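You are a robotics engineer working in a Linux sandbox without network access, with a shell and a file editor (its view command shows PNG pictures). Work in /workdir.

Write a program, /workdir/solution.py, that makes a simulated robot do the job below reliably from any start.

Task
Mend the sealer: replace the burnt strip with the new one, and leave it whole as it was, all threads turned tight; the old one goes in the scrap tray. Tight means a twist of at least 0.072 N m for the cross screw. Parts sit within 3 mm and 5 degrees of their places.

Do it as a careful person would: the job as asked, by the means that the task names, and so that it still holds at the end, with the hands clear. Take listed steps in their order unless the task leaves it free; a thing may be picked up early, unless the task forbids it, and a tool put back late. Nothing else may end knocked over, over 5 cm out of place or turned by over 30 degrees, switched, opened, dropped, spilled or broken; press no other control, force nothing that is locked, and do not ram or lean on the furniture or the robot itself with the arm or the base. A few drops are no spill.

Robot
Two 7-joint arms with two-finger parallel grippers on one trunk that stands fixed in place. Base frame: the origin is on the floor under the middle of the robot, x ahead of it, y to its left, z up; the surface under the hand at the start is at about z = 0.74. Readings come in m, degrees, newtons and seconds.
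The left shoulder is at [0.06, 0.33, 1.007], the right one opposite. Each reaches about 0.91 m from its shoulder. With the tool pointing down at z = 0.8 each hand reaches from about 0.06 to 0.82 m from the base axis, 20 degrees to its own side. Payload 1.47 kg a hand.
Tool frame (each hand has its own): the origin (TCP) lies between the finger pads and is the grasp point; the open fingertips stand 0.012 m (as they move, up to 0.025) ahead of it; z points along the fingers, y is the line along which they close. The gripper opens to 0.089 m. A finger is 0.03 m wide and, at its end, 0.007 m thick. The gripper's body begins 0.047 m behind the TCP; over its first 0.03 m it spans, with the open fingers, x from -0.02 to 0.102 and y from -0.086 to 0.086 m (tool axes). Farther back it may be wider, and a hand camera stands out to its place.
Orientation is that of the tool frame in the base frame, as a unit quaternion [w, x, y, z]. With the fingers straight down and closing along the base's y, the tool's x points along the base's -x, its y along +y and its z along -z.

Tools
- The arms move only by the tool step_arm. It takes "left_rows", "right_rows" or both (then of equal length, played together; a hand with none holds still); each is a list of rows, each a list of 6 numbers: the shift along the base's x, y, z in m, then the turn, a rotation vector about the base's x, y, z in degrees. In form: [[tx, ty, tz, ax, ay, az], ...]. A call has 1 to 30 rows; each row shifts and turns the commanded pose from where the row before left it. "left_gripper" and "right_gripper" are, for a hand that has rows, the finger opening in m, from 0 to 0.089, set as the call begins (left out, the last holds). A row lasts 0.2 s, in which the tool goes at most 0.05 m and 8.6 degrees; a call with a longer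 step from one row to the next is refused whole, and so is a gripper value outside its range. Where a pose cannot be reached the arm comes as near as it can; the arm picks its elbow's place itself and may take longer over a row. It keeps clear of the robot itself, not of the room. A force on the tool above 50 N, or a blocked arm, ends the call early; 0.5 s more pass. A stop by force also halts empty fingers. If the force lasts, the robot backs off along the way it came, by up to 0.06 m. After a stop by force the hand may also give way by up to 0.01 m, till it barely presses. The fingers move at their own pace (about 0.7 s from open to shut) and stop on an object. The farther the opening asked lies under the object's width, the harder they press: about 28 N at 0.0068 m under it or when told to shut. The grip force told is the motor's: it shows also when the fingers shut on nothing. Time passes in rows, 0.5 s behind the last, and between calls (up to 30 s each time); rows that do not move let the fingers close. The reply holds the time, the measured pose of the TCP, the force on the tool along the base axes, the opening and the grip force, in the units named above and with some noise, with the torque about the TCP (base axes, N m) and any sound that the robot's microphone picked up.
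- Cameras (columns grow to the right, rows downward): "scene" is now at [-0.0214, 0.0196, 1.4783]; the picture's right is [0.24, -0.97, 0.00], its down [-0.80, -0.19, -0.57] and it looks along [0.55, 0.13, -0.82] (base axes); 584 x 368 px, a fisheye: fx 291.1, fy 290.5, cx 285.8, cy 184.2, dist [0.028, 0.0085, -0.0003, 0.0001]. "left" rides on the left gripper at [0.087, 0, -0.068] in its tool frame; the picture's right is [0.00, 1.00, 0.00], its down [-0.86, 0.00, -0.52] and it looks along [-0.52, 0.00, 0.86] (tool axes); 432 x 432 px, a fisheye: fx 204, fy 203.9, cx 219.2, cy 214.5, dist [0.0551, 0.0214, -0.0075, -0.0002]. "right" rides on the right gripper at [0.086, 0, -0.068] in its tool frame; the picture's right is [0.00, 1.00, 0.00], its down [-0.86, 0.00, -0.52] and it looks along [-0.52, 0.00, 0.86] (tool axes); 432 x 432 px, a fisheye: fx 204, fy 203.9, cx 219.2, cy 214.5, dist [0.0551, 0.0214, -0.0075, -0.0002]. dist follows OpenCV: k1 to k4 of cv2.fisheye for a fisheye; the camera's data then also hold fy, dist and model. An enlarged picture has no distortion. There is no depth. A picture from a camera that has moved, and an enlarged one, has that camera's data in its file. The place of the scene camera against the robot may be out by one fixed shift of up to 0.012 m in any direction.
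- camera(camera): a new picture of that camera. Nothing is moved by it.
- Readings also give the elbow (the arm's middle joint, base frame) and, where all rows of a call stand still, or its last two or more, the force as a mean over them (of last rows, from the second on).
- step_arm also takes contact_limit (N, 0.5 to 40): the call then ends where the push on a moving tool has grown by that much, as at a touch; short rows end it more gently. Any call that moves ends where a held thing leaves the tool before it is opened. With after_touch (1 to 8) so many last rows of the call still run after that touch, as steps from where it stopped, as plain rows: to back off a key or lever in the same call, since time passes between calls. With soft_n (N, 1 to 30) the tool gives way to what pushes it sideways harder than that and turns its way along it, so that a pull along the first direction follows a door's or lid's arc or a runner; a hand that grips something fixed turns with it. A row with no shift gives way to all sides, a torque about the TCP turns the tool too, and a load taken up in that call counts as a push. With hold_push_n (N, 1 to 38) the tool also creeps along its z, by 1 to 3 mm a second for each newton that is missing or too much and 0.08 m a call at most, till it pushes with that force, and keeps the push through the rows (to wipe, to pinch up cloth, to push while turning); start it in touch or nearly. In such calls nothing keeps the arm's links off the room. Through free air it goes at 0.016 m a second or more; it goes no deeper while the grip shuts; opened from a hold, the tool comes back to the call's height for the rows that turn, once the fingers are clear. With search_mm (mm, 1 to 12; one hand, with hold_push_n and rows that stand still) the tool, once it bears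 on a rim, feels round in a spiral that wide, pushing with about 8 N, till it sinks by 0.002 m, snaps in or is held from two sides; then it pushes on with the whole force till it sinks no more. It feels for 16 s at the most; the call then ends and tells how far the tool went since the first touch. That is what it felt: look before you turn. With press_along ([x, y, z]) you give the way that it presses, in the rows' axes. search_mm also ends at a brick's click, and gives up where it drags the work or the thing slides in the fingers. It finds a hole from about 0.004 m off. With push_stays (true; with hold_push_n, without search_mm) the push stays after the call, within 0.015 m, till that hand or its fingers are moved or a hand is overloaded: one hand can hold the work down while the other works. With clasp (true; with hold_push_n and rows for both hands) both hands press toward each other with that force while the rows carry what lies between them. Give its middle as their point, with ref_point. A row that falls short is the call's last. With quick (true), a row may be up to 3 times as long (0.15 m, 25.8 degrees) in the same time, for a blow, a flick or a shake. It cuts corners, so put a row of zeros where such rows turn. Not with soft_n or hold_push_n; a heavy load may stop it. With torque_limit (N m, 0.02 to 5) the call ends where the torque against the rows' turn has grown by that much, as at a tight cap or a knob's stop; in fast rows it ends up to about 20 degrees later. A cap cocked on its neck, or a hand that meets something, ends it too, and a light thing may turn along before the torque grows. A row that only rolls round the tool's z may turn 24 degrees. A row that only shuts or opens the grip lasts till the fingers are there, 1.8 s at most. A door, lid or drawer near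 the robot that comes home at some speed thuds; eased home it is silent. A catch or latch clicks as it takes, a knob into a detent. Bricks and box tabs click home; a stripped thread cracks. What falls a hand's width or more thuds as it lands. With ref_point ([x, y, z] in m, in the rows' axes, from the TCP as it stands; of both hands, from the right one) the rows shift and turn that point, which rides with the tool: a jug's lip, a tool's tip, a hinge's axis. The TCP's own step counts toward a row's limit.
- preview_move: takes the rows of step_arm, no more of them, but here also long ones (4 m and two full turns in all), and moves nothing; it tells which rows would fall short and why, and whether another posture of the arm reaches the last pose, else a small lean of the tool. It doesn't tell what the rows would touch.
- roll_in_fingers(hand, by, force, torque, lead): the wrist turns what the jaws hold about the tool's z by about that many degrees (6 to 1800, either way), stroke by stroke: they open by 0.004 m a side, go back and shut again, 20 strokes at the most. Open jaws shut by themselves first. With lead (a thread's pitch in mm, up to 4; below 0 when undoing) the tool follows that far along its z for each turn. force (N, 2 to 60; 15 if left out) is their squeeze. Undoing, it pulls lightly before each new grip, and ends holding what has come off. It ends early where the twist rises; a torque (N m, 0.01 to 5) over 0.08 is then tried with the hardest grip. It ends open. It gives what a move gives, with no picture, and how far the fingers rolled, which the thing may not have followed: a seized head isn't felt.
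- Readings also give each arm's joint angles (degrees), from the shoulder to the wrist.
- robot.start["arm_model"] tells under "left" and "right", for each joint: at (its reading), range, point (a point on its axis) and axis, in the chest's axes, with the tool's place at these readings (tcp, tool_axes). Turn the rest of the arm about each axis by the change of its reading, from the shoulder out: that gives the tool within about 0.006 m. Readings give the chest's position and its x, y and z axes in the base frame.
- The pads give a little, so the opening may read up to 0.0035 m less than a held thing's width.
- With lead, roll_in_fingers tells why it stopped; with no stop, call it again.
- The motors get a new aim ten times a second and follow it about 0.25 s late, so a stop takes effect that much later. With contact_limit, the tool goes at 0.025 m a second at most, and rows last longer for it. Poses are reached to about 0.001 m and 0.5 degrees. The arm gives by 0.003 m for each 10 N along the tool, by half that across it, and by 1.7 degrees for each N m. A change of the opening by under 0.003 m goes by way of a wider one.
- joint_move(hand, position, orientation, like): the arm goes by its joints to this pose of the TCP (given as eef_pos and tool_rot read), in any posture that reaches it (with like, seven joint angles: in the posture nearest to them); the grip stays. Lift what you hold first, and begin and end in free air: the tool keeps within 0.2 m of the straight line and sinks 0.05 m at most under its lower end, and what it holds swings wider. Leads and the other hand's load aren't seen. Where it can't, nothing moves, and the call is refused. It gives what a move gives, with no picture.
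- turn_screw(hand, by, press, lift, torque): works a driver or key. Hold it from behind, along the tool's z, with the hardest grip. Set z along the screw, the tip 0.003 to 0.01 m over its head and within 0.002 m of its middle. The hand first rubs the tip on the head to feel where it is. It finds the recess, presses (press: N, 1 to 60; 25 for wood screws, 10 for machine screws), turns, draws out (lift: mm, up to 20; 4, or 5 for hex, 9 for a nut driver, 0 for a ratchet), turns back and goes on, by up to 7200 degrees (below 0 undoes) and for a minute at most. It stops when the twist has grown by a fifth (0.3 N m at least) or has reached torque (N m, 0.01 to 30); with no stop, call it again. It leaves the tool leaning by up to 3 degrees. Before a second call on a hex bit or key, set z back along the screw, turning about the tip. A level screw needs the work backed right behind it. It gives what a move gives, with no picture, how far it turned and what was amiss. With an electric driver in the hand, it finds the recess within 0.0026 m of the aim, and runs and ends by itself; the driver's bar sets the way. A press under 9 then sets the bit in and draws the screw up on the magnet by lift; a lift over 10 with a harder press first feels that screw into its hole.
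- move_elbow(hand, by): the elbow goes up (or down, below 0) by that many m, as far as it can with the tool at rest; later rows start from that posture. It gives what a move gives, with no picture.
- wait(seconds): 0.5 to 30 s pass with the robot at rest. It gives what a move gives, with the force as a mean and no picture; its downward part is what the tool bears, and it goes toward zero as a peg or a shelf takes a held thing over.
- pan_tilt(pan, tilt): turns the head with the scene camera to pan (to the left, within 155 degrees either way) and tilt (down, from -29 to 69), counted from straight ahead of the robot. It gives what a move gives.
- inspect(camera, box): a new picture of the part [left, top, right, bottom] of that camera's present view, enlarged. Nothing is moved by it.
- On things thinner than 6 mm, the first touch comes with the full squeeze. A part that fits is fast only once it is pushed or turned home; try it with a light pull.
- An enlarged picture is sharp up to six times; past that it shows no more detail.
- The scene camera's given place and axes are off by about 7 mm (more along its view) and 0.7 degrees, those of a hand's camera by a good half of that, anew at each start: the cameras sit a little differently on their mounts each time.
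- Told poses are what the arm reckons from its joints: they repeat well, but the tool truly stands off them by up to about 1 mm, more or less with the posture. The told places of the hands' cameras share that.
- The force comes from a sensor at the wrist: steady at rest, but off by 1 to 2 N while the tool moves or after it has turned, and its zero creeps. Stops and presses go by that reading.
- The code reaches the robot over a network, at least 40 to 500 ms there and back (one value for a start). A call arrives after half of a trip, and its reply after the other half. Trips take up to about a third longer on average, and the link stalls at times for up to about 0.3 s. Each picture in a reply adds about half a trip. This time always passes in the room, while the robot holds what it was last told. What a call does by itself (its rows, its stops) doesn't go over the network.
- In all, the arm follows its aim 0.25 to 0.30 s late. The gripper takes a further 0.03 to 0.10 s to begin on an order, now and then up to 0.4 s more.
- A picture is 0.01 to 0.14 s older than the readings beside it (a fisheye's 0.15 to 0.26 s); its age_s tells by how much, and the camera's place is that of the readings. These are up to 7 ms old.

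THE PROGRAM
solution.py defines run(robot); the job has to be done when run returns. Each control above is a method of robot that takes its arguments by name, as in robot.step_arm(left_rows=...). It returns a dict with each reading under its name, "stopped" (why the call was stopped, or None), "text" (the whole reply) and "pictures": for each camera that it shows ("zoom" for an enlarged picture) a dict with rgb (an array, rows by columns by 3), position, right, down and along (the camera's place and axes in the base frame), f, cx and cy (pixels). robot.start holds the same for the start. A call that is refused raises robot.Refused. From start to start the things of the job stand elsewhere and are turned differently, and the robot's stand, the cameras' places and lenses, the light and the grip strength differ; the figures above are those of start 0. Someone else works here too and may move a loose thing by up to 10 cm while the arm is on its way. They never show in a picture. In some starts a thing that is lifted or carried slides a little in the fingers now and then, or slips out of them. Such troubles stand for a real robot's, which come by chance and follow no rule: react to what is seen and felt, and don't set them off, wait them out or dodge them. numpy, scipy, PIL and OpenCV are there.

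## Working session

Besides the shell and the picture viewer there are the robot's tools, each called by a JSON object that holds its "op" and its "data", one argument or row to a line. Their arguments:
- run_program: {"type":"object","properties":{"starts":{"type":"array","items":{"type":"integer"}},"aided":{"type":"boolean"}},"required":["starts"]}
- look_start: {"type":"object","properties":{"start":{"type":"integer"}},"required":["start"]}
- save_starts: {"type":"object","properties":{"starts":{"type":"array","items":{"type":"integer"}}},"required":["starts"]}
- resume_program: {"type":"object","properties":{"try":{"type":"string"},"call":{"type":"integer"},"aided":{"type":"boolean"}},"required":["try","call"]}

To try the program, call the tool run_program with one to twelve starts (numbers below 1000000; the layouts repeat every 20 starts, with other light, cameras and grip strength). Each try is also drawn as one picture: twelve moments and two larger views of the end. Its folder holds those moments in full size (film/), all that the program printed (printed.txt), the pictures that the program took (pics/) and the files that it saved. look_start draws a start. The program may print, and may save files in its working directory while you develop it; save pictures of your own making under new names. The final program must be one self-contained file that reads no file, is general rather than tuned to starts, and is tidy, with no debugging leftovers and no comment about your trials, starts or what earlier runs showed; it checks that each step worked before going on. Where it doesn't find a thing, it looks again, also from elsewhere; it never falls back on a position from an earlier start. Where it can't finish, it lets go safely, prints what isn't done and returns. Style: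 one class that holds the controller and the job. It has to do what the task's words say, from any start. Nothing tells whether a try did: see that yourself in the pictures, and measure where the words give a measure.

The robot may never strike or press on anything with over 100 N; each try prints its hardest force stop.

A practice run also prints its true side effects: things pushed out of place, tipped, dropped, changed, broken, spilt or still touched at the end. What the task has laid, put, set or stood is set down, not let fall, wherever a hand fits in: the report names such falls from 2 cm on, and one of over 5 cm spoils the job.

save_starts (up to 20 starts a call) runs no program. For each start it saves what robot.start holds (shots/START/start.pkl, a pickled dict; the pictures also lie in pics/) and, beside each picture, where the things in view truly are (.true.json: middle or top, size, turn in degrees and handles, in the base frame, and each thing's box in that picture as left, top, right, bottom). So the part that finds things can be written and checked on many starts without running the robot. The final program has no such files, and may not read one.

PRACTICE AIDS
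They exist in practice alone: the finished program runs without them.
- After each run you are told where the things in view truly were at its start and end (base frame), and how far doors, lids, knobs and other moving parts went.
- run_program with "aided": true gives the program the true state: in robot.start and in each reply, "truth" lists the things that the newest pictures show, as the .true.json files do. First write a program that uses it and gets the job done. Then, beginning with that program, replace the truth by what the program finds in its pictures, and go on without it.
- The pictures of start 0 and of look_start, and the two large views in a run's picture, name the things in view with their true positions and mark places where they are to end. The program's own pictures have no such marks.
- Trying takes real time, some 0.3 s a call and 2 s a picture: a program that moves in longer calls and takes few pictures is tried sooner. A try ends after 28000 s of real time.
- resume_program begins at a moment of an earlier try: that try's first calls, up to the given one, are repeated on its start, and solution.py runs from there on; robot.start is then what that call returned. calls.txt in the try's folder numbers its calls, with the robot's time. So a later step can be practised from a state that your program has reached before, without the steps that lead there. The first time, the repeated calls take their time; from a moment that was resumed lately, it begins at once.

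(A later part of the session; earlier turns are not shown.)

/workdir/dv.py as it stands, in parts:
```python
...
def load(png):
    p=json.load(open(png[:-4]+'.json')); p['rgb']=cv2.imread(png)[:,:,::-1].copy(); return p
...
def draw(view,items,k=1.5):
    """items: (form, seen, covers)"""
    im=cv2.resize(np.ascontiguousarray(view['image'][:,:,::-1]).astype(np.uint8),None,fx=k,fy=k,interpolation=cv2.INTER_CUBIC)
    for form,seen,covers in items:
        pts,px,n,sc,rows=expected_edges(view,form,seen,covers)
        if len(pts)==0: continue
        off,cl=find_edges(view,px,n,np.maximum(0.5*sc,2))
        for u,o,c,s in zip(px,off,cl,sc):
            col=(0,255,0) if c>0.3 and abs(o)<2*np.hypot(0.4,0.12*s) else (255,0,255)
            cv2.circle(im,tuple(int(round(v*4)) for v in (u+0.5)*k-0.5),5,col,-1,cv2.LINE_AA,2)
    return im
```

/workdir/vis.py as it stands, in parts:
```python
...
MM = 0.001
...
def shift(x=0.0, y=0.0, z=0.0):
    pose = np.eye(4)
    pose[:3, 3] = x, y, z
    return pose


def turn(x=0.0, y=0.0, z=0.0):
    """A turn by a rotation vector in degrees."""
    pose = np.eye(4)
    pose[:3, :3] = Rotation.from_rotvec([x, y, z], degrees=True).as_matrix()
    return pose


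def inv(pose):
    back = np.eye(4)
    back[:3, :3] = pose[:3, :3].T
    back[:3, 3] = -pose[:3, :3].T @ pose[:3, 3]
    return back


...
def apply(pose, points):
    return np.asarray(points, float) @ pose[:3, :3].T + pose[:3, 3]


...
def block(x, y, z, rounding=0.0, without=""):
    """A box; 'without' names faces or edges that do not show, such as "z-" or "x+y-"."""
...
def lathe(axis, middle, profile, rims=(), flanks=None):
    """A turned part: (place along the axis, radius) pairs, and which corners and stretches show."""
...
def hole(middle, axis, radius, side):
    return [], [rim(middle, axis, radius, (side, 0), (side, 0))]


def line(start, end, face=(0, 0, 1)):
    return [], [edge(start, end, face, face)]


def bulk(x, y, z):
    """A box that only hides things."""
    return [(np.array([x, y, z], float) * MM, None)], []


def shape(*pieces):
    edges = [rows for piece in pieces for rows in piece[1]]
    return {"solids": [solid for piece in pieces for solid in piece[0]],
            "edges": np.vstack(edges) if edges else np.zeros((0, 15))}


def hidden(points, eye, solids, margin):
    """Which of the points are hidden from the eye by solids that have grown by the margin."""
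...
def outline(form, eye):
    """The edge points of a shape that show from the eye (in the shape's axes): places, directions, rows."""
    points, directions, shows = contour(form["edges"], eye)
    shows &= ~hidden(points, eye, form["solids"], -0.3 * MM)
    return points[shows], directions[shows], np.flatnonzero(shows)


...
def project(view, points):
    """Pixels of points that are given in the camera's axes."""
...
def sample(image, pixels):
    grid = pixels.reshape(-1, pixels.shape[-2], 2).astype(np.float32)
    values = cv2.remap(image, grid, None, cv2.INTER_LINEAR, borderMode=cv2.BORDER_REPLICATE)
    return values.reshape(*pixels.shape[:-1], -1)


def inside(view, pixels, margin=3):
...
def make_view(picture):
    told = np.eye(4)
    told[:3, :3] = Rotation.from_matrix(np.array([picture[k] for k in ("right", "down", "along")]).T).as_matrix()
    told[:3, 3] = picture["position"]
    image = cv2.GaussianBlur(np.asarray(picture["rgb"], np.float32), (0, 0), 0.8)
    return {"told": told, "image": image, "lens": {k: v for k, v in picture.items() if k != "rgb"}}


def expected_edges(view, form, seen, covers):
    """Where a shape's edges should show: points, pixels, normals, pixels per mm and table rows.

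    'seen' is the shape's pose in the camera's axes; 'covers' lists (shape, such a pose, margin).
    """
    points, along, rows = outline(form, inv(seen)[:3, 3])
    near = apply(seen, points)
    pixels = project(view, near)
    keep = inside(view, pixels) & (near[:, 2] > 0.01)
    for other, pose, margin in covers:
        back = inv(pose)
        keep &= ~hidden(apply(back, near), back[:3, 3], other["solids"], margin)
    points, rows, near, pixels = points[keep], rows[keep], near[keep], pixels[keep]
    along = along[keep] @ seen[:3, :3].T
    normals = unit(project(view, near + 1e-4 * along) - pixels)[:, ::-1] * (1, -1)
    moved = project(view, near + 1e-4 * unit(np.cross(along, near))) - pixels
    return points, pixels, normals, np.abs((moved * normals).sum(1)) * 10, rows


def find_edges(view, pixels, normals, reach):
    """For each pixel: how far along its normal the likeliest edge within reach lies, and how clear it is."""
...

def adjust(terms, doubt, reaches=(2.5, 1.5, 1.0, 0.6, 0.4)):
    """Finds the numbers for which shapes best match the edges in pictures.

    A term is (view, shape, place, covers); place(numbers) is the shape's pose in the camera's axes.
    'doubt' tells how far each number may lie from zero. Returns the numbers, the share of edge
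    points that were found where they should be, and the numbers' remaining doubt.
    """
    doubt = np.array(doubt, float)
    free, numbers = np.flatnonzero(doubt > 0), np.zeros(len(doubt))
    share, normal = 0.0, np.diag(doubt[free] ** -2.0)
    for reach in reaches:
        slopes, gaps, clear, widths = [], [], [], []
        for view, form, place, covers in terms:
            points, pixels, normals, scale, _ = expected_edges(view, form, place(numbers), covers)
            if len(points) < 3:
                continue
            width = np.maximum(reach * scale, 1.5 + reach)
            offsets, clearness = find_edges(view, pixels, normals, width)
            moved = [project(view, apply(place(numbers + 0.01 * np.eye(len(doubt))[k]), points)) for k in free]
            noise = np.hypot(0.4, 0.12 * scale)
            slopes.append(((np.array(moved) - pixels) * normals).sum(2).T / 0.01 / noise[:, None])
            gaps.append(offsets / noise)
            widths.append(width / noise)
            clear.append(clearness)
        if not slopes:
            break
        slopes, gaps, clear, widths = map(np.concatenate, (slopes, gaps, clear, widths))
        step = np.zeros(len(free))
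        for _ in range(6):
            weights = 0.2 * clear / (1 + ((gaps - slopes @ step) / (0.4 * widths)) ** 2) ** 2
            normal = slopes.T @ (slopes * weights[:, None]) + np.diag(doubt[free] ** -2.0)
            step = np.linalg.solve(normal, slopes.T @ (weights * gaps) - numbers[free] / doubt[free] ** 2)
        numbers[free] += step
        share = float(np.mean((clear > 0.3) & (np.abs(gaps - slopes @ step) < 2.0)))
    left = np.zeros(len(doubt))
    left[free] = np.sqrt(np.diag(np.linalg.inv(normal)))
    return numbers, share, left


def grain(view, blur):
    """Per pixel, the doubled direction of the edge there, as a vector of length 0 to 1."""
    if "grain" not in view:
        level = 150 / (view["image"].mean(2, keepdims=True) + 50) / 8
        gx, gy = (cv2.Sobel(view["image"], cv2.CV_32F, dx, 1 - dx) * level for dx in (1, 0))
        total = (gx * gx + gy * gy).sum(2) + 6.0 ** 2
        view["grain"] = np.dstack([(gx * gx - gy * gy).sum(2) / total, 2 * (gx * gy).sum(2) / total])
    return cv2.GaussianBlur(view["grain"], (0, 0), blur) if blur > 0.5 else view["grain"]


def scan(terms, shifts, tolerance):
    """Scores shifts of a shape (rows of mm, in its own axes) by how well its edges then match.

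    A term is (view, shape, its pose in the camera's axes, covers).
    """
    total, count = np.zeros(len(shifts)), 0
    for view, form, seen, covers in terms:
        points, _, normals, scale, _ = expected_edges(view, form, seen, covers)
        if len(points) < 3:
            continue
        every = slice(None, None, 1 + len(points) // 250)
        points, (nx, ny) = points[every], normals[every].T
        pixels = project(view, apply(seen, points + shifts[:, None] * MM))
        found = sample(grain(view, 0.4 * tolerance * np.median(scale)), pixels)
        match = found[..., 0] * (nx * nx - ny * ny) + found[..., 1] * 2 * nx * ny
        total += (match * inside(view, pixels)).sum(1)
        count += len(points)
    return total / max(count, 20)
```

View /workdir/v/a.png

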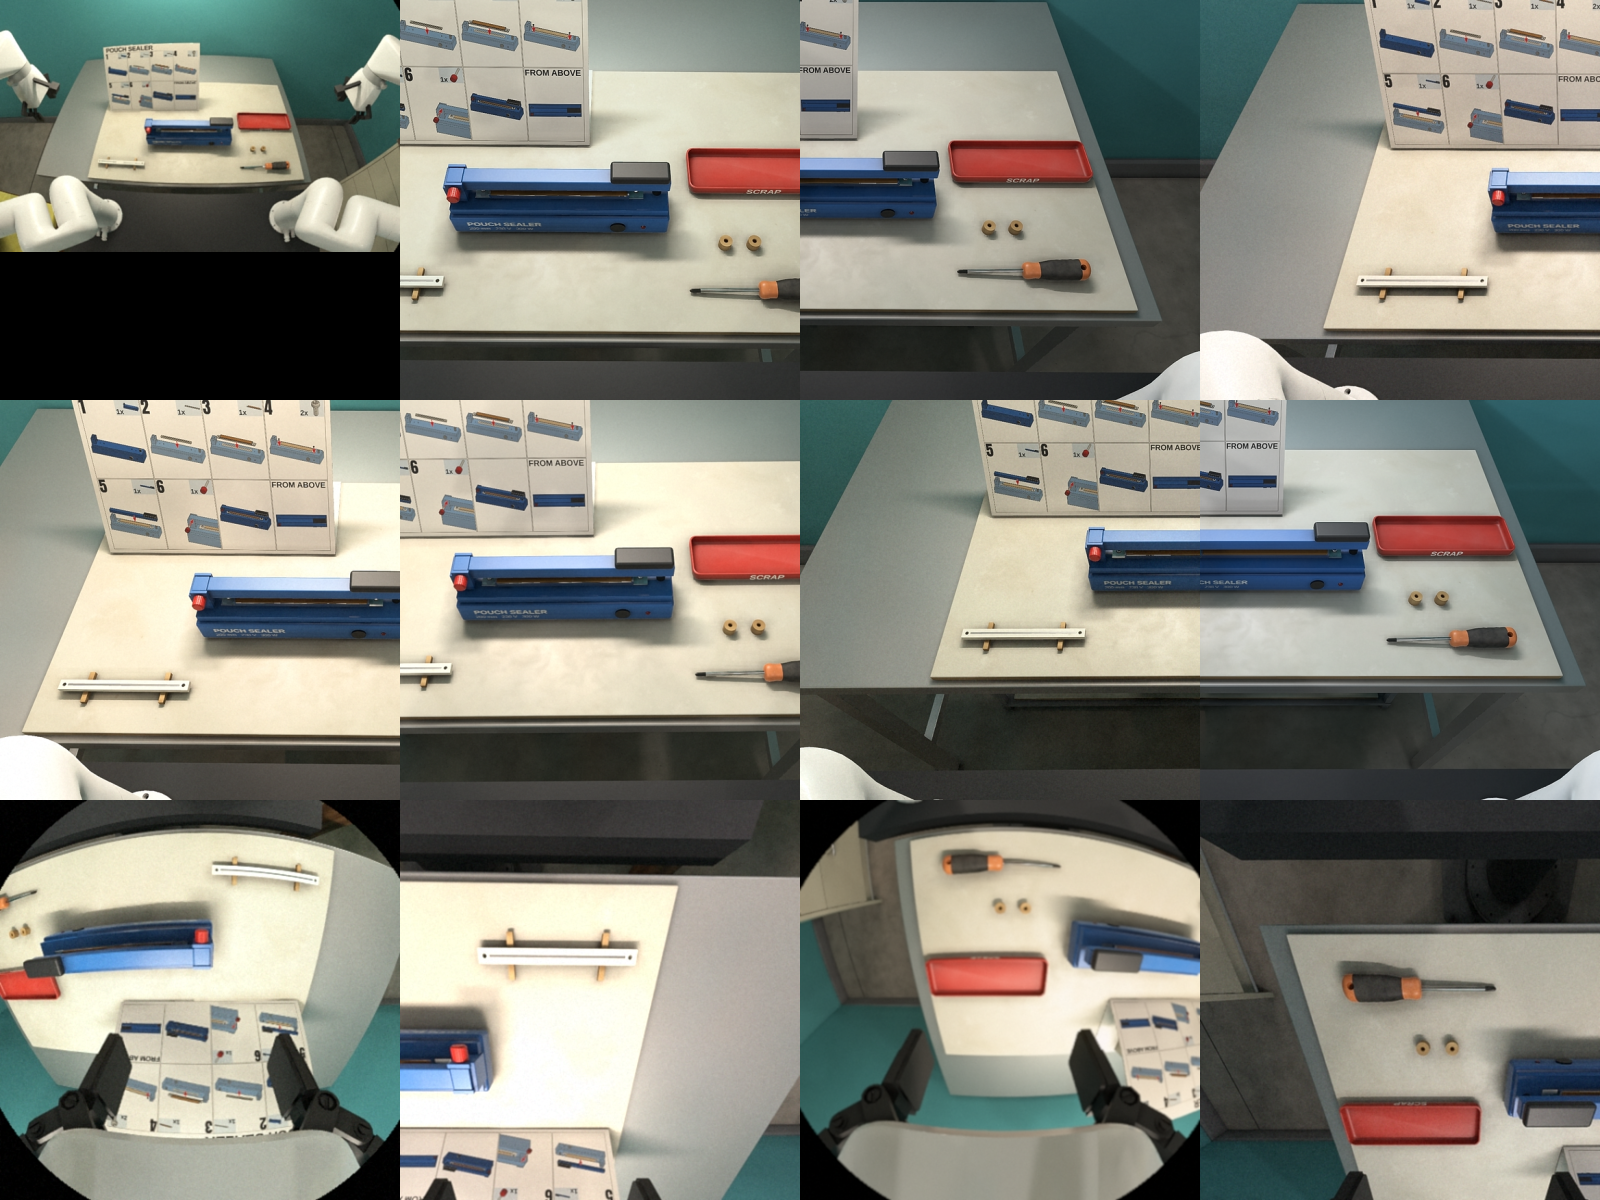

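```bash
cd /workdir && python3 - <<'EOF'
s=open('vis.py').read()
a=s.index('def adjust('); b=s.index('def grain(')
s=s[:a]+'''def adjust(terms, doubt, reaches=(2.5, 1.5, 1.0, 0.6, 0.4)):
    """Finds the numbers for which shapes best match the edges in pictures.

    A term is (view, shape, place, covers); place(numbers) is the shape's pose in the camera's axes.
    'doubt' tells how far each number may lie from zero. Returns the numbers and a mark from 0 to 1:
    the share of edge points found where they should be, for the number that is borne out worst.
    """
    doubt = np.array(doubt, float)
    free, numbers = np.flatnonzero(doubt > 0), np.zeros(len(doubt))
    for reach in reaches:
        slopes, gaps, clear, widths = [], [], [], []
        for view, form, place, covers in terms:
            points, pixels, normals, scale = expected_edges(view, form, place(numbers), covers)
            if len(points) < 3:
                continue
            width = np.maximum(reach * scale, 1.5 + reach)
            offsets, clearness = find_edges(view, pixels, normals, width)
            moved = [project(view, apply(place(numbers + 0.01 * np.eye(len(doubt))[k]), points)) for k in free]
            noise = np.hypot(0.4, 0.12 * scale)
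            slopes.append(((np.array(moved) - pixels) * normals).sum(2).T / 0.01 / noise[:, None])
            gaps.append(offsets / noise)
            widths.append(width / noise)
            clear.append(clearness)
        if sum(map(len, gaps)) < 15:
            return numbers, 0.0
        slopes, gaps, clear, widths = map(np.concatenate, (slopes, gaps, clear, widths))
        step = np.zeros(len(free))
        for _ in range(6):
            weights = 0.2 * clear / (1 + ((gaps - slopes @ step) / (0.4 * widths)) ** 2) ** 2
            normal = slopes.T @ (slopes * weights[:, None]) + np.diag(doubt[free] ** -2.0)
            step = np.linalg.solve(normal, slopes.T @ (weights * gaps) - numbers[free] / doubt[free] ** 2)
        numbers[free] += step
    found = (clear > 0.3) & (np.abs(gaps - slopes @ step) < 2.0)
    bearing = (slopes * doubt[free])[:, free < 3] ** 2
    return numbers, float(((found @ bearing + 2 * found.mean()) / (bearing.sum(0) + 2)).min())


'''+s[b:]
s=s.replace("return points[shows], directions[shows], np.flatnonzero(shows)","return points[shows], directions[shows]").replace("places, directions, rows.","places and directions.")
s=s.replace("points, along, rows = outline(","points, along = outline(").replace("points, rows, near, pixels = points[keep], rows[keep], near[keep], pixels[keep]","points, near, pixels = points[keep], near[keep], pixels[keep]")
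s=s.replace("np.abs((moved * normals).sum(1)) * 10, rows","np.abs((moved * normals).sum(1)) * 10").replace("points, pixels, normals, pixels per mm and table rows.","points, pixels, normals and pixels per mm.")
a=s.index('def grain(')
s=s[:a]+'''def grain(image):
    """Per pixel, the doubled direction of the edge there, as a vector of length 0 to 1."""
    level = 150 / (image.mean(2, keepdims=True) + 50) / 8
    gx, gy = (cv2.Sobel(image, cv2.CV_32F, dx, 1 - dx) * level for dx in (1, 0))
    total = (gx * gx + gy * gy).sum(2) + 6.0 ** 2
    return np.dstack([(gx * gx - gy * gy).sum(2) / total, 2 * (gx * gy).sum(2) / total])


def scan(terms, span):
    """Tries a grid of nudges up to the span (one turn at most) and gives the best few that differ.

    A term is (view, shape, its pose in the camera's axes, covers).
    """
    span = np.array(span, float)
    step = max(0.6, span[:3].max() / 12, np.prod(span[:3]) ** (1 / 3) / 5)
    ticks = [np.arange(-np.ceil(s / step), np.ceil(s / step) + 1) * step for s in span[:3]]
    shifts = np.stack(np.meshgrid(*ticks), -1).reshape(-1, 3)
    size = np.abs(terms[0][1]["edges"][:, :3]).max() / MM
    halves = int(np.ceil(np.radians(span[3:].max()) * size / (2 * step)))
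    turns = np.outer(np.arange(-halves, halves + 1) / max(halves, 1), span[3:] * (span[3:] == span[3:].max()))
    scores = np.zeros((len(turns), len(shifts)))
    for view, form, seen, covers in terms:
        points, _, normals, scale = expected_edges(view, form, seen, covers)
        if len(points) < 3:
            continue
        field = cv2.GaussianBlur(grain(view["image"]), (0, 0), 0.3 + 0.4 * step * np.median(scale))
        every = slice(None, None, 1 + len(points) // 200)
        points, (nx, ny) = points[every], normals[every].T
        for score, spin in zip(scores, turns):
            pixels = project(view, apply(seen, apply(turn(*spin), points) + shifts[:, None] * MM))
            found = sample(field, pixels)
            score += ((found[..., 0] * (nx * nx - ny * ny) + found[..., 1] * 2 * nx * ny) * inside(view, pixels)).sum(1)
    best = []
    for _ in range(3):
        i, j = np.unravel_index(scores.argmax(), scores.shape)
        best.append(np.r_[shifts[j], turns[i]])
        scores[:, np.linalg.norm(shifts - shifts[j], axis=1) < 2.5 * step] = -np.inf
    return best


def tint(image, white):
    """Redness, yellowness and brightness, measured against the board's colour."""
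    r, g, b = np.moveaxis(image / white + 0.03, -1, 0)
    return np.stack([(r - g) / (r + g), (g - b) / (g + b), 0.25 * np.log((r + g + b) / 3)], -1)


def stencil(paint, angle, cell):
    """For patches of paint turned by an angle: a filter for each colour, and one for their edges."""
    border = 2.5 * cell
    half = int(max(np.hypot(x + border, max(-low, high) + border) for _, x, low, high in paint) / cell) + 1
    rows, columns = np.mgrid[-half:half + 1, -half:half + 1] * cell
    cos, sin = np.cos(np.radians(angle)), np.sin(np.radians(angle))
    across, along = cos * columns + sin * rows, cos * rows - sin * columns
    outside, edges = {}, 0
    for colour, x, low, high in paint:
        sides, ends = np.abs(across) - x, np.maximum(low - along, along - high)
        outside[colour] = np.minimum(outside.get(colour, np.inf), np.maximum(sides, ends))
        edges = edges + np.where(sides > ends, 1, -2) * np.maximum(1 - np.abs(np.maximum(sides, ends)) / cell, 0)
    filters = {}
    for colour in set(outside) & set(COLOURS):
        within, around = outside[colour] <= 0, (outside[colour] > 0.7 * cell) & (outside[colour] < border)
        filters[colour] = (within / within.sum() - 0.7 * around / around.sum()).astype(np.float32)
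    edges = edges / np.abs(edges).sum()
    return filters, [(edges * weight).astype(np.float32) for weight in (cos * cos - sin * sin, 2 * cos * sin)]


def sightings(view, paint, height, cell, covers):
    """The likeliest places (score, x, y, angle) of a painted thing on the level plane at that height."""
    grid = np.stack(np.meshgrid(np.arange(0.1, 0.95, cell * MM), np.arange(-0.65, 0.75, cell * MM), [height]), -1)[:, :, 0]
    near = apply(inv(view["pose"]), grid)
    pixels = project(view, near)
    free = inside(view, pixels) & (near[..., 2] > 0.02)
    if free.sum() < 100:
        return []
    crop = tuple(slice(index.min(), index.max() + 1) for index in np.nonzero(free))
    grid, near, free = grid[crop], near[crop], free[crop]
    image = sample(view["image"], pixels[crop])
    light = image[free].sum(1)
    white = image[free][light >= np.percentile(light, 75)].mean(0)
    for other, pose, margin in covers:
        back = inv(pose)
        free[free] = ~hidden(apply(back, near[free]), back[:3, 3], other["solids"], margin)
    tints, edges = tint(image, white), grain(image) * free[..., None]
    likeness = {colour: (free * np.exp(-(((tints - COLOURS[colour]) / 0.2) ** 2).sum(-1))).astype(np.float32)
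                for colour, *_ in paint if colour in COLOURS}
    length = max(max(-low, high) for _, _, low, high in paint)
    best, angles = np.full(free.shape, -1.0), np.zeros(free.shape)
    for angle in np.linspace(-180, 180, int(np.clip(3 * length / cell, 12, 150)), endpoint=False):
        filters, edge_filters = stencil(paint, angle, cell)
        score = sum(cv2.filter2D(edges[..., k], -1, edge_filters[k], borderType=cv2.BORDER_CONSTANT) for k in (0, 1))
        for colour, weights in filters.items():
            score += 2 / len(filters) * cv2.filter2D(likeness[colour], -1, weights, borderType=cv2.BORDER_CONSTANT)
        angles[score > best], best = angle, np.maximum(best, score)
    found = []
    for _ in range(4):
        peak = np.unravel_index(best.argmax(), best.shape)
        found.append((best[peak], *grid[peak][:2], angles[peak]))
        best[np.linalg.norm(grid - grid[peak], axis=-1) < max(0.012, 0.4 * length * MM)] = -1
    return found
'''
s=s.replace("points, _, normals, scale, _ = expected","points, _, normals, scale = expected")
open('vis.py','w').write(s)
s=open('dv.py').read().replace("pts,px,n,sc,rows=expected_edges","pts,px,n,sc=expected_edges"); open('dv.py','w').write(s)
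EOF
cat > parts.py <<'EOF'


# ---------------------------------------------------------------- the things (sizes in mm)
# A thing's y axis runs along it and its z axis points up. The sealer's own axes lie in the middle of
# its deck, y toward the hinge; the arm, the cover and the strips share them when they are in place.

COLOURS = {"blue": (-0.33, -0.27, -0.15), "black": (0.0, 0.0, -0.3), "red": (0.58, 0.0, -0.2),
           "orange": (0.19, 0.22, -0.09), "brown": (0.08, 0.05, -0.19), "wood": (0.12, 0.2, -0.13)}
BOTH = (-1, 1)
SCREW_HOLES = (-118, 118)


def kind(pieces, rest, spots=(), paint=(), top=0, grip=None):
    """One kind of thing.

    rest: its pose when it lies on a level surface; spots: (x, y, z, size) of what is worth a close
    look; paint: (colour, half width, from y, to y) as it looks from above, at the height 'top';
    grip: (width, y of the fingers' middle, z of their tips, the sides that the camera may be on).
    """
    return SimpleNamespace(form=shape(*pieces), rest=rest, spots=spots, paint=paint, top=top, grip=grip)


def strip(colour):
    return kind([block((-8, 8), (-100, 100), (0, 8), 0.3), *(hole((0, 92 * s, 8), 2, 2.7, 1) for s in BOTH),
                 block((-1.5, 1.5), (-86.3, 86.3), (7, 8), 0, "z- x+y+ x+y- x-y+ x-y-")],
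                np.eye(4), [(0, 88 * s, 8, 60) for s in BOTH],
                [(colour, 8, -100, 100), ("line", 1.5, -86, 86)], 8, (16, 0, 1.5, BOTH))


KINDS = {
    "body": kind(
        [block((-42, 42), (-170, 170), (-59, -14), 5), block((-34, 34), (-166, 166), (-14, 0), 0, "z-"),
         *(block((14 * s, 19 * s)[::s], (139, 165), (0, 44), 0.5, "x+y+ x-y+") for s in BOTH),
         block((-19, 19), (163.4, 169), (0, 36.5), 0.5, "z- x+y- x-y-"),
         block((-14, 14), (141.2, 163.4), (0, 20), 0.5, "x- x+ y+"),
         *(hole((19 * s, 152, 32), 0, 3.6, s) for s in BOTH), *(hole((0, y, 0), 2, 2.6, 1) for y in SCREW_HOLES),
         *(lathe(2, (0, 92 * s, 0), [(0, 1.9), (5, 1.9), (7.1, 1)], [2], [0]) for s in BOTH),
         lathe(2, (0, -150, 0), [(0, 7), (20, 7)], [1])],
        shift(z=62 * MM), [(0, 140, 20, 100), (0, -135, 0, 110)], [("blue", 50, -170, 170)], 50),
    "arm": kind(
        [block((-12.9, 12.9), (141, 163), (20.5, 43), 0.4), block((-12.9, 12.9), (-169.4, 141), (19.5, 44), 2.6),
         block((-17, 17), (-168, -78), (44, 58.5), 5.5), *(hole((12.9 * s, 152, 32), 0, 3.3, s) for s in BOTH)],
        shift(z=-16 * MM), [(0, 145, 43, 70), (0, -90, 52, 70), (0, -160, 52, 70)],
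        [("blue", 15, -78, 163), ("black", 17, -168, -78)], 28, (25.8, -20, 24, (-1,))),
    "pin": kind(
        [lathe(1, (0, 0, 0), [(-17.3, 6.9), (-15.3, 9), (0, 9), (0, 3), (42.5, 3), (45, 1.2)], [0, 2], [1, 3, 4])],
        shift(z=9 * MM), [(0, 12, 0, 75)], [("red", 9, -17, 0), ("line", 3, 0, 44)], 11, (18, -17.5, -6.5, (-1,))),
    "cover": kind(
        [block((-14, 14), (-104, 104), (0, 11.8), 0, "z- y+ y-"),
         *(block((-14, 14), (104 * s, 107.2 * s)[::s], (0, 12), 0, "z-") for s in BOTH),
         *(block((-14, 14), (107.2 * s, 128.8 * s)[::s], (0, 3), 0, "z-") for s in BOTH),
         *(hole((0, y, 3), 2, 3.3, 1) for y in SCREW_HOLES)],
        np.eye(4), [(0, 112 * s, 5, 65) for s in BOTH], [("orange", 14, -104, 104)], 12, (28, 12, 2.5, BOTH)),
    "burnt strip": strip("brown"),
    "new strip": strip("white"),
    "screw": kind(
        [lathe(2, (0, 0, 0), [(-12, 2), (-11.5, 2.5), (0, 2.5), (0, 4.5), (2.9, 4.5), (4, 3.6)], [1, 3, 4, 5], [1, 3])],
        np.eye(4), [(0, 0, -2, 38)], [("line", 4.5, 0, 4), ("line", 2.5, -12, 0)], 4, (9, 0, 0.8, BOTH)),
    "driver": kind(
        [lathe(1, (0, 0, 0), [(-53, 8), (-46, 15), (-36.4, 16.1), (-5, 16.1), (10, 15.3), (24.9, 12.3), (31, 12.3), (42, 12.9),
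                              (47, 12), (50.5, 7), (50.5, 3), (136.7, 3), (149.4, 2.8), (152.5, 0.4)],
               [2, 5, 11], [2, 3, 4, 6, 7, 10, 11, 12])],
        shift(z=15.2 * MM) @ turn(x=-3.8), [(0, 15, 0, 110), (0, 135, 0, 55)],
        [("black", 16, -36, 25), ("orange", 12, 25, 50), ("orange", 15, -52, -36), ("line", 3, 50, 150)], 17,
        (30.5, 28, -10, (1,))),
    "holder": kind(
        [lathe(2, (0, 0, 0), [(-16, 10), (0, 10)], [0, 1]), hole((0, 0, -1), 2, 2.7, 1)],
        shift(z=16 * MM), [(0, 0, 0, 45)], [("wood", 9.5, -9.5, 9.5)], 11),
    "tray": kind(
        [*(line((42.5 * s, -112, 0), (42.5 * s, 112, 0)) for s in BOTH),
         *(line((-30, 125 * s, 0), (30, 125 * s, 0)) for s in BOTH), bulk((-42, 42), (-124, 124), (-20, -16)),
         *(bulk((39 * s, 42 * s)[::s], (-124, 124), (-20, 0)) for s in BOTH),
         *(bulk((-42, 42), (121 * s, 124 * s)[::s], (-20, 0)) for s in BOTH)],
        shift(z=20 * MM), [(0, 0, 0, 290)], [("red", 42, -125, 125)], 15),
    "leaflet": kind([bulk((0, 60), (-210, 210), (0, 295))], np.eye(4)),
    "rests": kind([bulk((-28, 28), (55 * s - 5, 55 * s + 5), (0, 8)) for s in BOTH], np.eye(4)),
}
EOF
cat > t_search.py <<'EOF'
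import sys,time
exec("from types import SimpleNamespace\n"+open('vis.py').read()+open('parts.py').read())
import pickle,json
np.set_printoptions(precision=2,suppress=True,linewidth=200)
OFF={'body':(0,0,0),'driver':(-.14,-.35,0),'new strip':(-.13,.27,0),'tray':(.078,-.335,0),'holder':(-.06,-.26,0)}
for n in (60,61,62,63,67,73,75,78):
    S=pickle.load(open(f'runs/017_start{n}/shots.pkl','rb'))['shots']
    T=json.load(open(f'shots/{n%20}/pics/000_scene.true.json'))['things']; c=[t for t in T if t['name']=='strip cover'][0]['centre']; B=shift(c[0],c[1],.814)
    for name,idx,cell in (('body',(0,3),4),('driver',(1,6,7),2),('new strip',(2,4,5),1.5),('tray',(1,6),4),('holder',(1,6,7),1.5)):
        K=KINDS[name]; out=[]
        for i in idx:
            v=make_view(S[i]['pic']); v['pose']=v['told']; t=time.time()
            cov=[] if name=='body' else [(KINDS[k]['form'] if 0 else KINDS[k].form,inv(v['pose'])@P,.008) for k,P in (('body',B),('arm',B),('leaflet',B@shift(.136,.17,-.062)@turn(y=25)))]
            f=sightings(v,K.paint,.752+K.top*MM,cell,cov)
            out.append(' '.join(f"{s:.2f}({(x-c[0]-OFF[name][0])*1000:.0f},{(y-c[1]-OFF[name][1])*1000:.0f},{a:.0f})" for s,x,y,a in f[:3 if name=='holder' else 2])+f' {time.time()-t:.1f}s')
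        print(n,name,' | '.join(out))
EOF
python3 t_search.py
```

```text
60 body 1.02(-38,0,-177) 0.57(-46,-68,177) 1.4s | 1.21(-14,0,-1) 0.64(-46,-68,177) 0.9s
60 driver 1.58(8,-10,2) 0.85(184,-170,2) 4.5s | 1.76(0,-6,-2) 0.83(-6,72,-168) 7.1s | 1.65(0,-6,-2) 0.87(-6,72,-168) 3.6s
60 new strip 0.88(14,5,-180) 0.85(-73,-227,-180) 3.8s | 0.90(1,4,-180) 0.78(-73,2,-180) 7.2s | 0.93(1,4,-180) 0.79(-73,34,-180) 3.3s
60 tray 1.78(8,-5,-180) 0.95(12,47,-2) 0.7s | 1.75(0,-5,-180) 1.00(0,-57,-2) 1.1s
60 holder 1.59(9,-51,142) 1.46(9,-5,66) 1.36(-68,-66,85) 1.5s | 1.62(1,-47,85) 1.48(-0,-2,28) 1.34(-50,463,-85) 2.5s | 1.67(1,-48,-85) 1.54(1,-2,-161) 1.11(-81,-62,85) 1.0s
61 body 1.12(2,2,-180) 0.58(2,70,-1) 1.7s | 1.30(-2,2,-180) 0.69(-2,70,-1) 1.1s
61 driver 1.68(16,2,2) 0.85(194,-164,2) 4.6s | 1.88(2,-6,2) 0.80(-6,70,-166) 7.2s | 1.84(4,-6,2) 0.86(-4,70,-168) 3.9s
61 new strip 0.89(25,9,-180) 0.84(-62,-279,-180) 4.0s | 0.85(-2,-4,-180) 0.76(-76,-82,-180) 6.8s | 0.90(-2,-1,-180) 0.72(-79,-19,-180) 3.1s
61 tray 1.73(20,1,-180) 0.85(20,53,-2) 0.7s | 1.58(0,-7,-180) 0.85(0,-59,-2) 1.1s
61 holder 1.49(19,-43,142) 1.43(19,2,85) 1.35(-59,-56,85) 1.4s | 1.58(1,-49,-161) 1.38(1,-4,-161) 1.25(-71,-143,-180) 2.3s | 1.61(3,-49,-161) 1.46(3,-4,85) 1.16(-71,-145,-180) 0.9s
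62 body 1.23(-24,-4,-180) 0.68(-60,-64,177) 1.4s | 1.31(-28,-8,-180) 0.71(-64,-72,177) 1.0s
62 driver 1.65(-6,-10,2) 0.84(152,-172,2) 4.6s | 1.77(-4,-6,-2) 0.84(236,-160,-2) 7.0s | 1.70(-4,-6,2) 0.86(392,-82,-2) 3.6s
62 new strip 0.91(-3,-5,-180) 0.84(-88,-229,-180) 3.8s | 0.81(-4,-2,-180) 0.74(246,-611,-180) 6.8s | 0.90(-4,-7,-180) 0.66(-4,34,-180) 2.6s
62 tray 1.84(-10,-9,-180) 0.97(-6,43,-2) 0.7s | 1.69(-6,-5,-180) 0.90(-6,-57,-2) 1.0s
62 holder 1.50(-5,-54,66) 1.41(-7,-8,142) 1.35(-83,-68,85) 1.4s | 1.53(-5,-47,-85) 1.46(-5,-3,85) 1.17(-82,-56,-85) 2.3s | 1.57(-4,-48,85) 1.47(-4,-3,104) 1.24(-82,-63,85) 0.9s
63 body 1.00(-34,-10,-177) 0.62(230,710,-89) 1.4s | 1.15(-10,-10,-180) 0.60(70,-30,1) 1.0s
63 driver 1.57(10,-18,2) 0.89(74,208,2) 4.5s | 1.78(-4,0,-2) 0.88(670,-98,7) 6.7s | 1.60(-4,0,-2) 0.95(440,-12,2) 3.5s
63 new strip 0.85(-68,30,-180) 0.84(-70,-179,-180) 3.8s | 0.80(5,-2,-180) 0.75(-70,-224,-180) 6.2s | 0.86(5,-2,-180) 0.81(-68,34,-180) 2.9s
63 tray 1.77(16,-19,-180) 0.99(16,33,-2) 0.7s | 1.78(-8,1,-180) 1.05(-8,-51,-2) 1.0s
63 holder 1.54(13,-60,-47) 1.48(13,-13,142) 1.37(-65,-75,85) 1.4s | 1.60(-3,-42,85) 1.51(-3,2,85) 1.27(-51,458,85) 2.2s | 1.66(-3,-43,-85) 1.53(-3,2,104) 1.07(-81,-58,85) 0.9s
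67 body 1.02(-18,-8,-177) 0.55(-162,-280,-1) 1.4s | 1.20(-22,-8,-1) 0.60(-18,60,-1) 1.0s
67 driver 1.72(2,-8,2) 0.86(224,-188,-180) 4.3s | 1.90(-6,-2,-2) 0.84(-60,-168,0) 7.3s | 1.95(-4,-2,2) 0.88(-58,-168,2) 3.8s
67 new strip 0.88(8,-0,-180) 0.84(-77,-327,-180) 4.1s | 0.79(2,-0,-180) 0.79(-71,-125,-180) 6.6s | 0.92(4,1,-180) 0.74(-70,-69,-180) 2.8s
67 tray 1.63(0,-9,-180) 0.80(4,43,-2) 0.7s | 1.30(-8,-1,-180) 0.66(-8,-53,-2) 1.0s
67 holder 1.47(3,-52,66) 1.37(3,-6,85) 1.36(-74,-64,85) 1.3s | 1.50(-6,-48,28) 1.38(-6,-3,-142) 1.30(-78,-138,-180) 2.3s | 1.60(-5,-46,28) 1.46(-5,-1,28) 1.24(-78,-138,85) 0.9s
73 body 1.18(-24,-6,-180) 0.61(-60,-70,177) 1.4s | 1.29(-28,-6,-180) 0.66(-28,62,-180) 0.9s
73 driver 1.66(-4,-10,2) 0.83(160,-174,2) 4.3s | 1.85(4,-2,2) 0.80(-78,242,-94) 6.5s | 1.81(4,-2,2) 0.85(-80,242,-77) 3.7s
73 new strip 0.88(-6,2,-180) 0.85(-90,-279,-180) 3.6s | 0.86(2,-1,-180) 0.73(251,-595,-180) 6.7s | 0.91(2,0,-180) 0.64(2,-40,-180) 3.3s
73 tray 1.72(-2,-7,-180) 0.88(-2,45,2) 0.7s | 1.51(2,-3,-180) 0.75(2,-55,-2) 1.1s
73 holder 1.50(-2,-52,66) 1.45(-4,-7,85) 1.35(-80,-67,85) 1.4s | 1.48(4,-46,85) 1.37(4,-1,-85) 1.19(-74,-52,-85) 2.5s | 1.53(4,-44,85) 1.43(4,-1,-85) 1.23(-73,-58,85) 1.0s
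75 body 1.16(-22,10,-180) 0.65(154,718,89) 1.5s | 1.28(-22,6,-180) 0.67(-22,-62,-180) 1.0s
75 driver 1.59(0,-4,2) 0.92(176,-160,2) 4.8s | 1.59(-8,-12,2) 0.90(28,-264,-89) 7.8s | 1.45(-6,-12,2) 0.87(174,-164,2) 3.9s
75 new strip 0.85(-89,40,-180) 0.85(-87,-180,-180) 3.8s | 0.66(-8,3,-180) 0.61(261,-632,-180) 6.6s | 0.83(3,1,-180) 0.66(-71,-110,-180) 3.0s
75 tray 1.65(0,1,-180) 0.95(0,53,2) 0.7s | 1.49(-4,-7,-180) 0.71(-4,45,-2) 1.1s
75 holder 1.54(0,-45,66) 1.44(0,0,66) 1.37(-76,-61,85) 1.5s | 1.45(-7,-49,85) 1.36(-9,-4,-161) 1.32(-93,575,85) 2.4s | 1.54(-4,-52,123) 1.42(-4,-6,85) 1.28(-84,-67,85) 0.9s
78 body 1.44(-18,-10,-180) 0.78(-50,-70,-1) 1.5s | 1.55(-18,-10,-180) 0.92(-18,-78,-180) 1.0s
78 driver 1.59(0,-20,2) 0.90(178,-178,2) 4.9s | 1.64(0,-12,2) 0.87(314,-40,-89) 7.5s | 1.54(2,-12,-2) 0.83(178,-168,0) 4.0s
78 new strip 0.87(4,-5,-180) 0.84(-84,-180,-180) 4.5s | 0.67(-6,4,-180) 0.60(-75,10,-180) 7.3s | 0.84(4,-0,-180) 0.70(-72,-108,-180) 3.2s
78 tray 1.85(4,-15,-180) 0.99(4,37,-2) 0.8s | 1.77(0,-11,-180) 0.93(0,41,2) 1.1s
78 holder 1.48(3,-61,-28) 1.41(-7,-55,-123) 1.40(3,-16,66) 1.5s | 1.46(0,-51,161) 1.35(2,-7,85) 1.17(-78,-70,161) 2.4s | 1.46(3,-54,85) 1.43(3,-7,85) 1.23(-76,-69,85) 0.8s
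```

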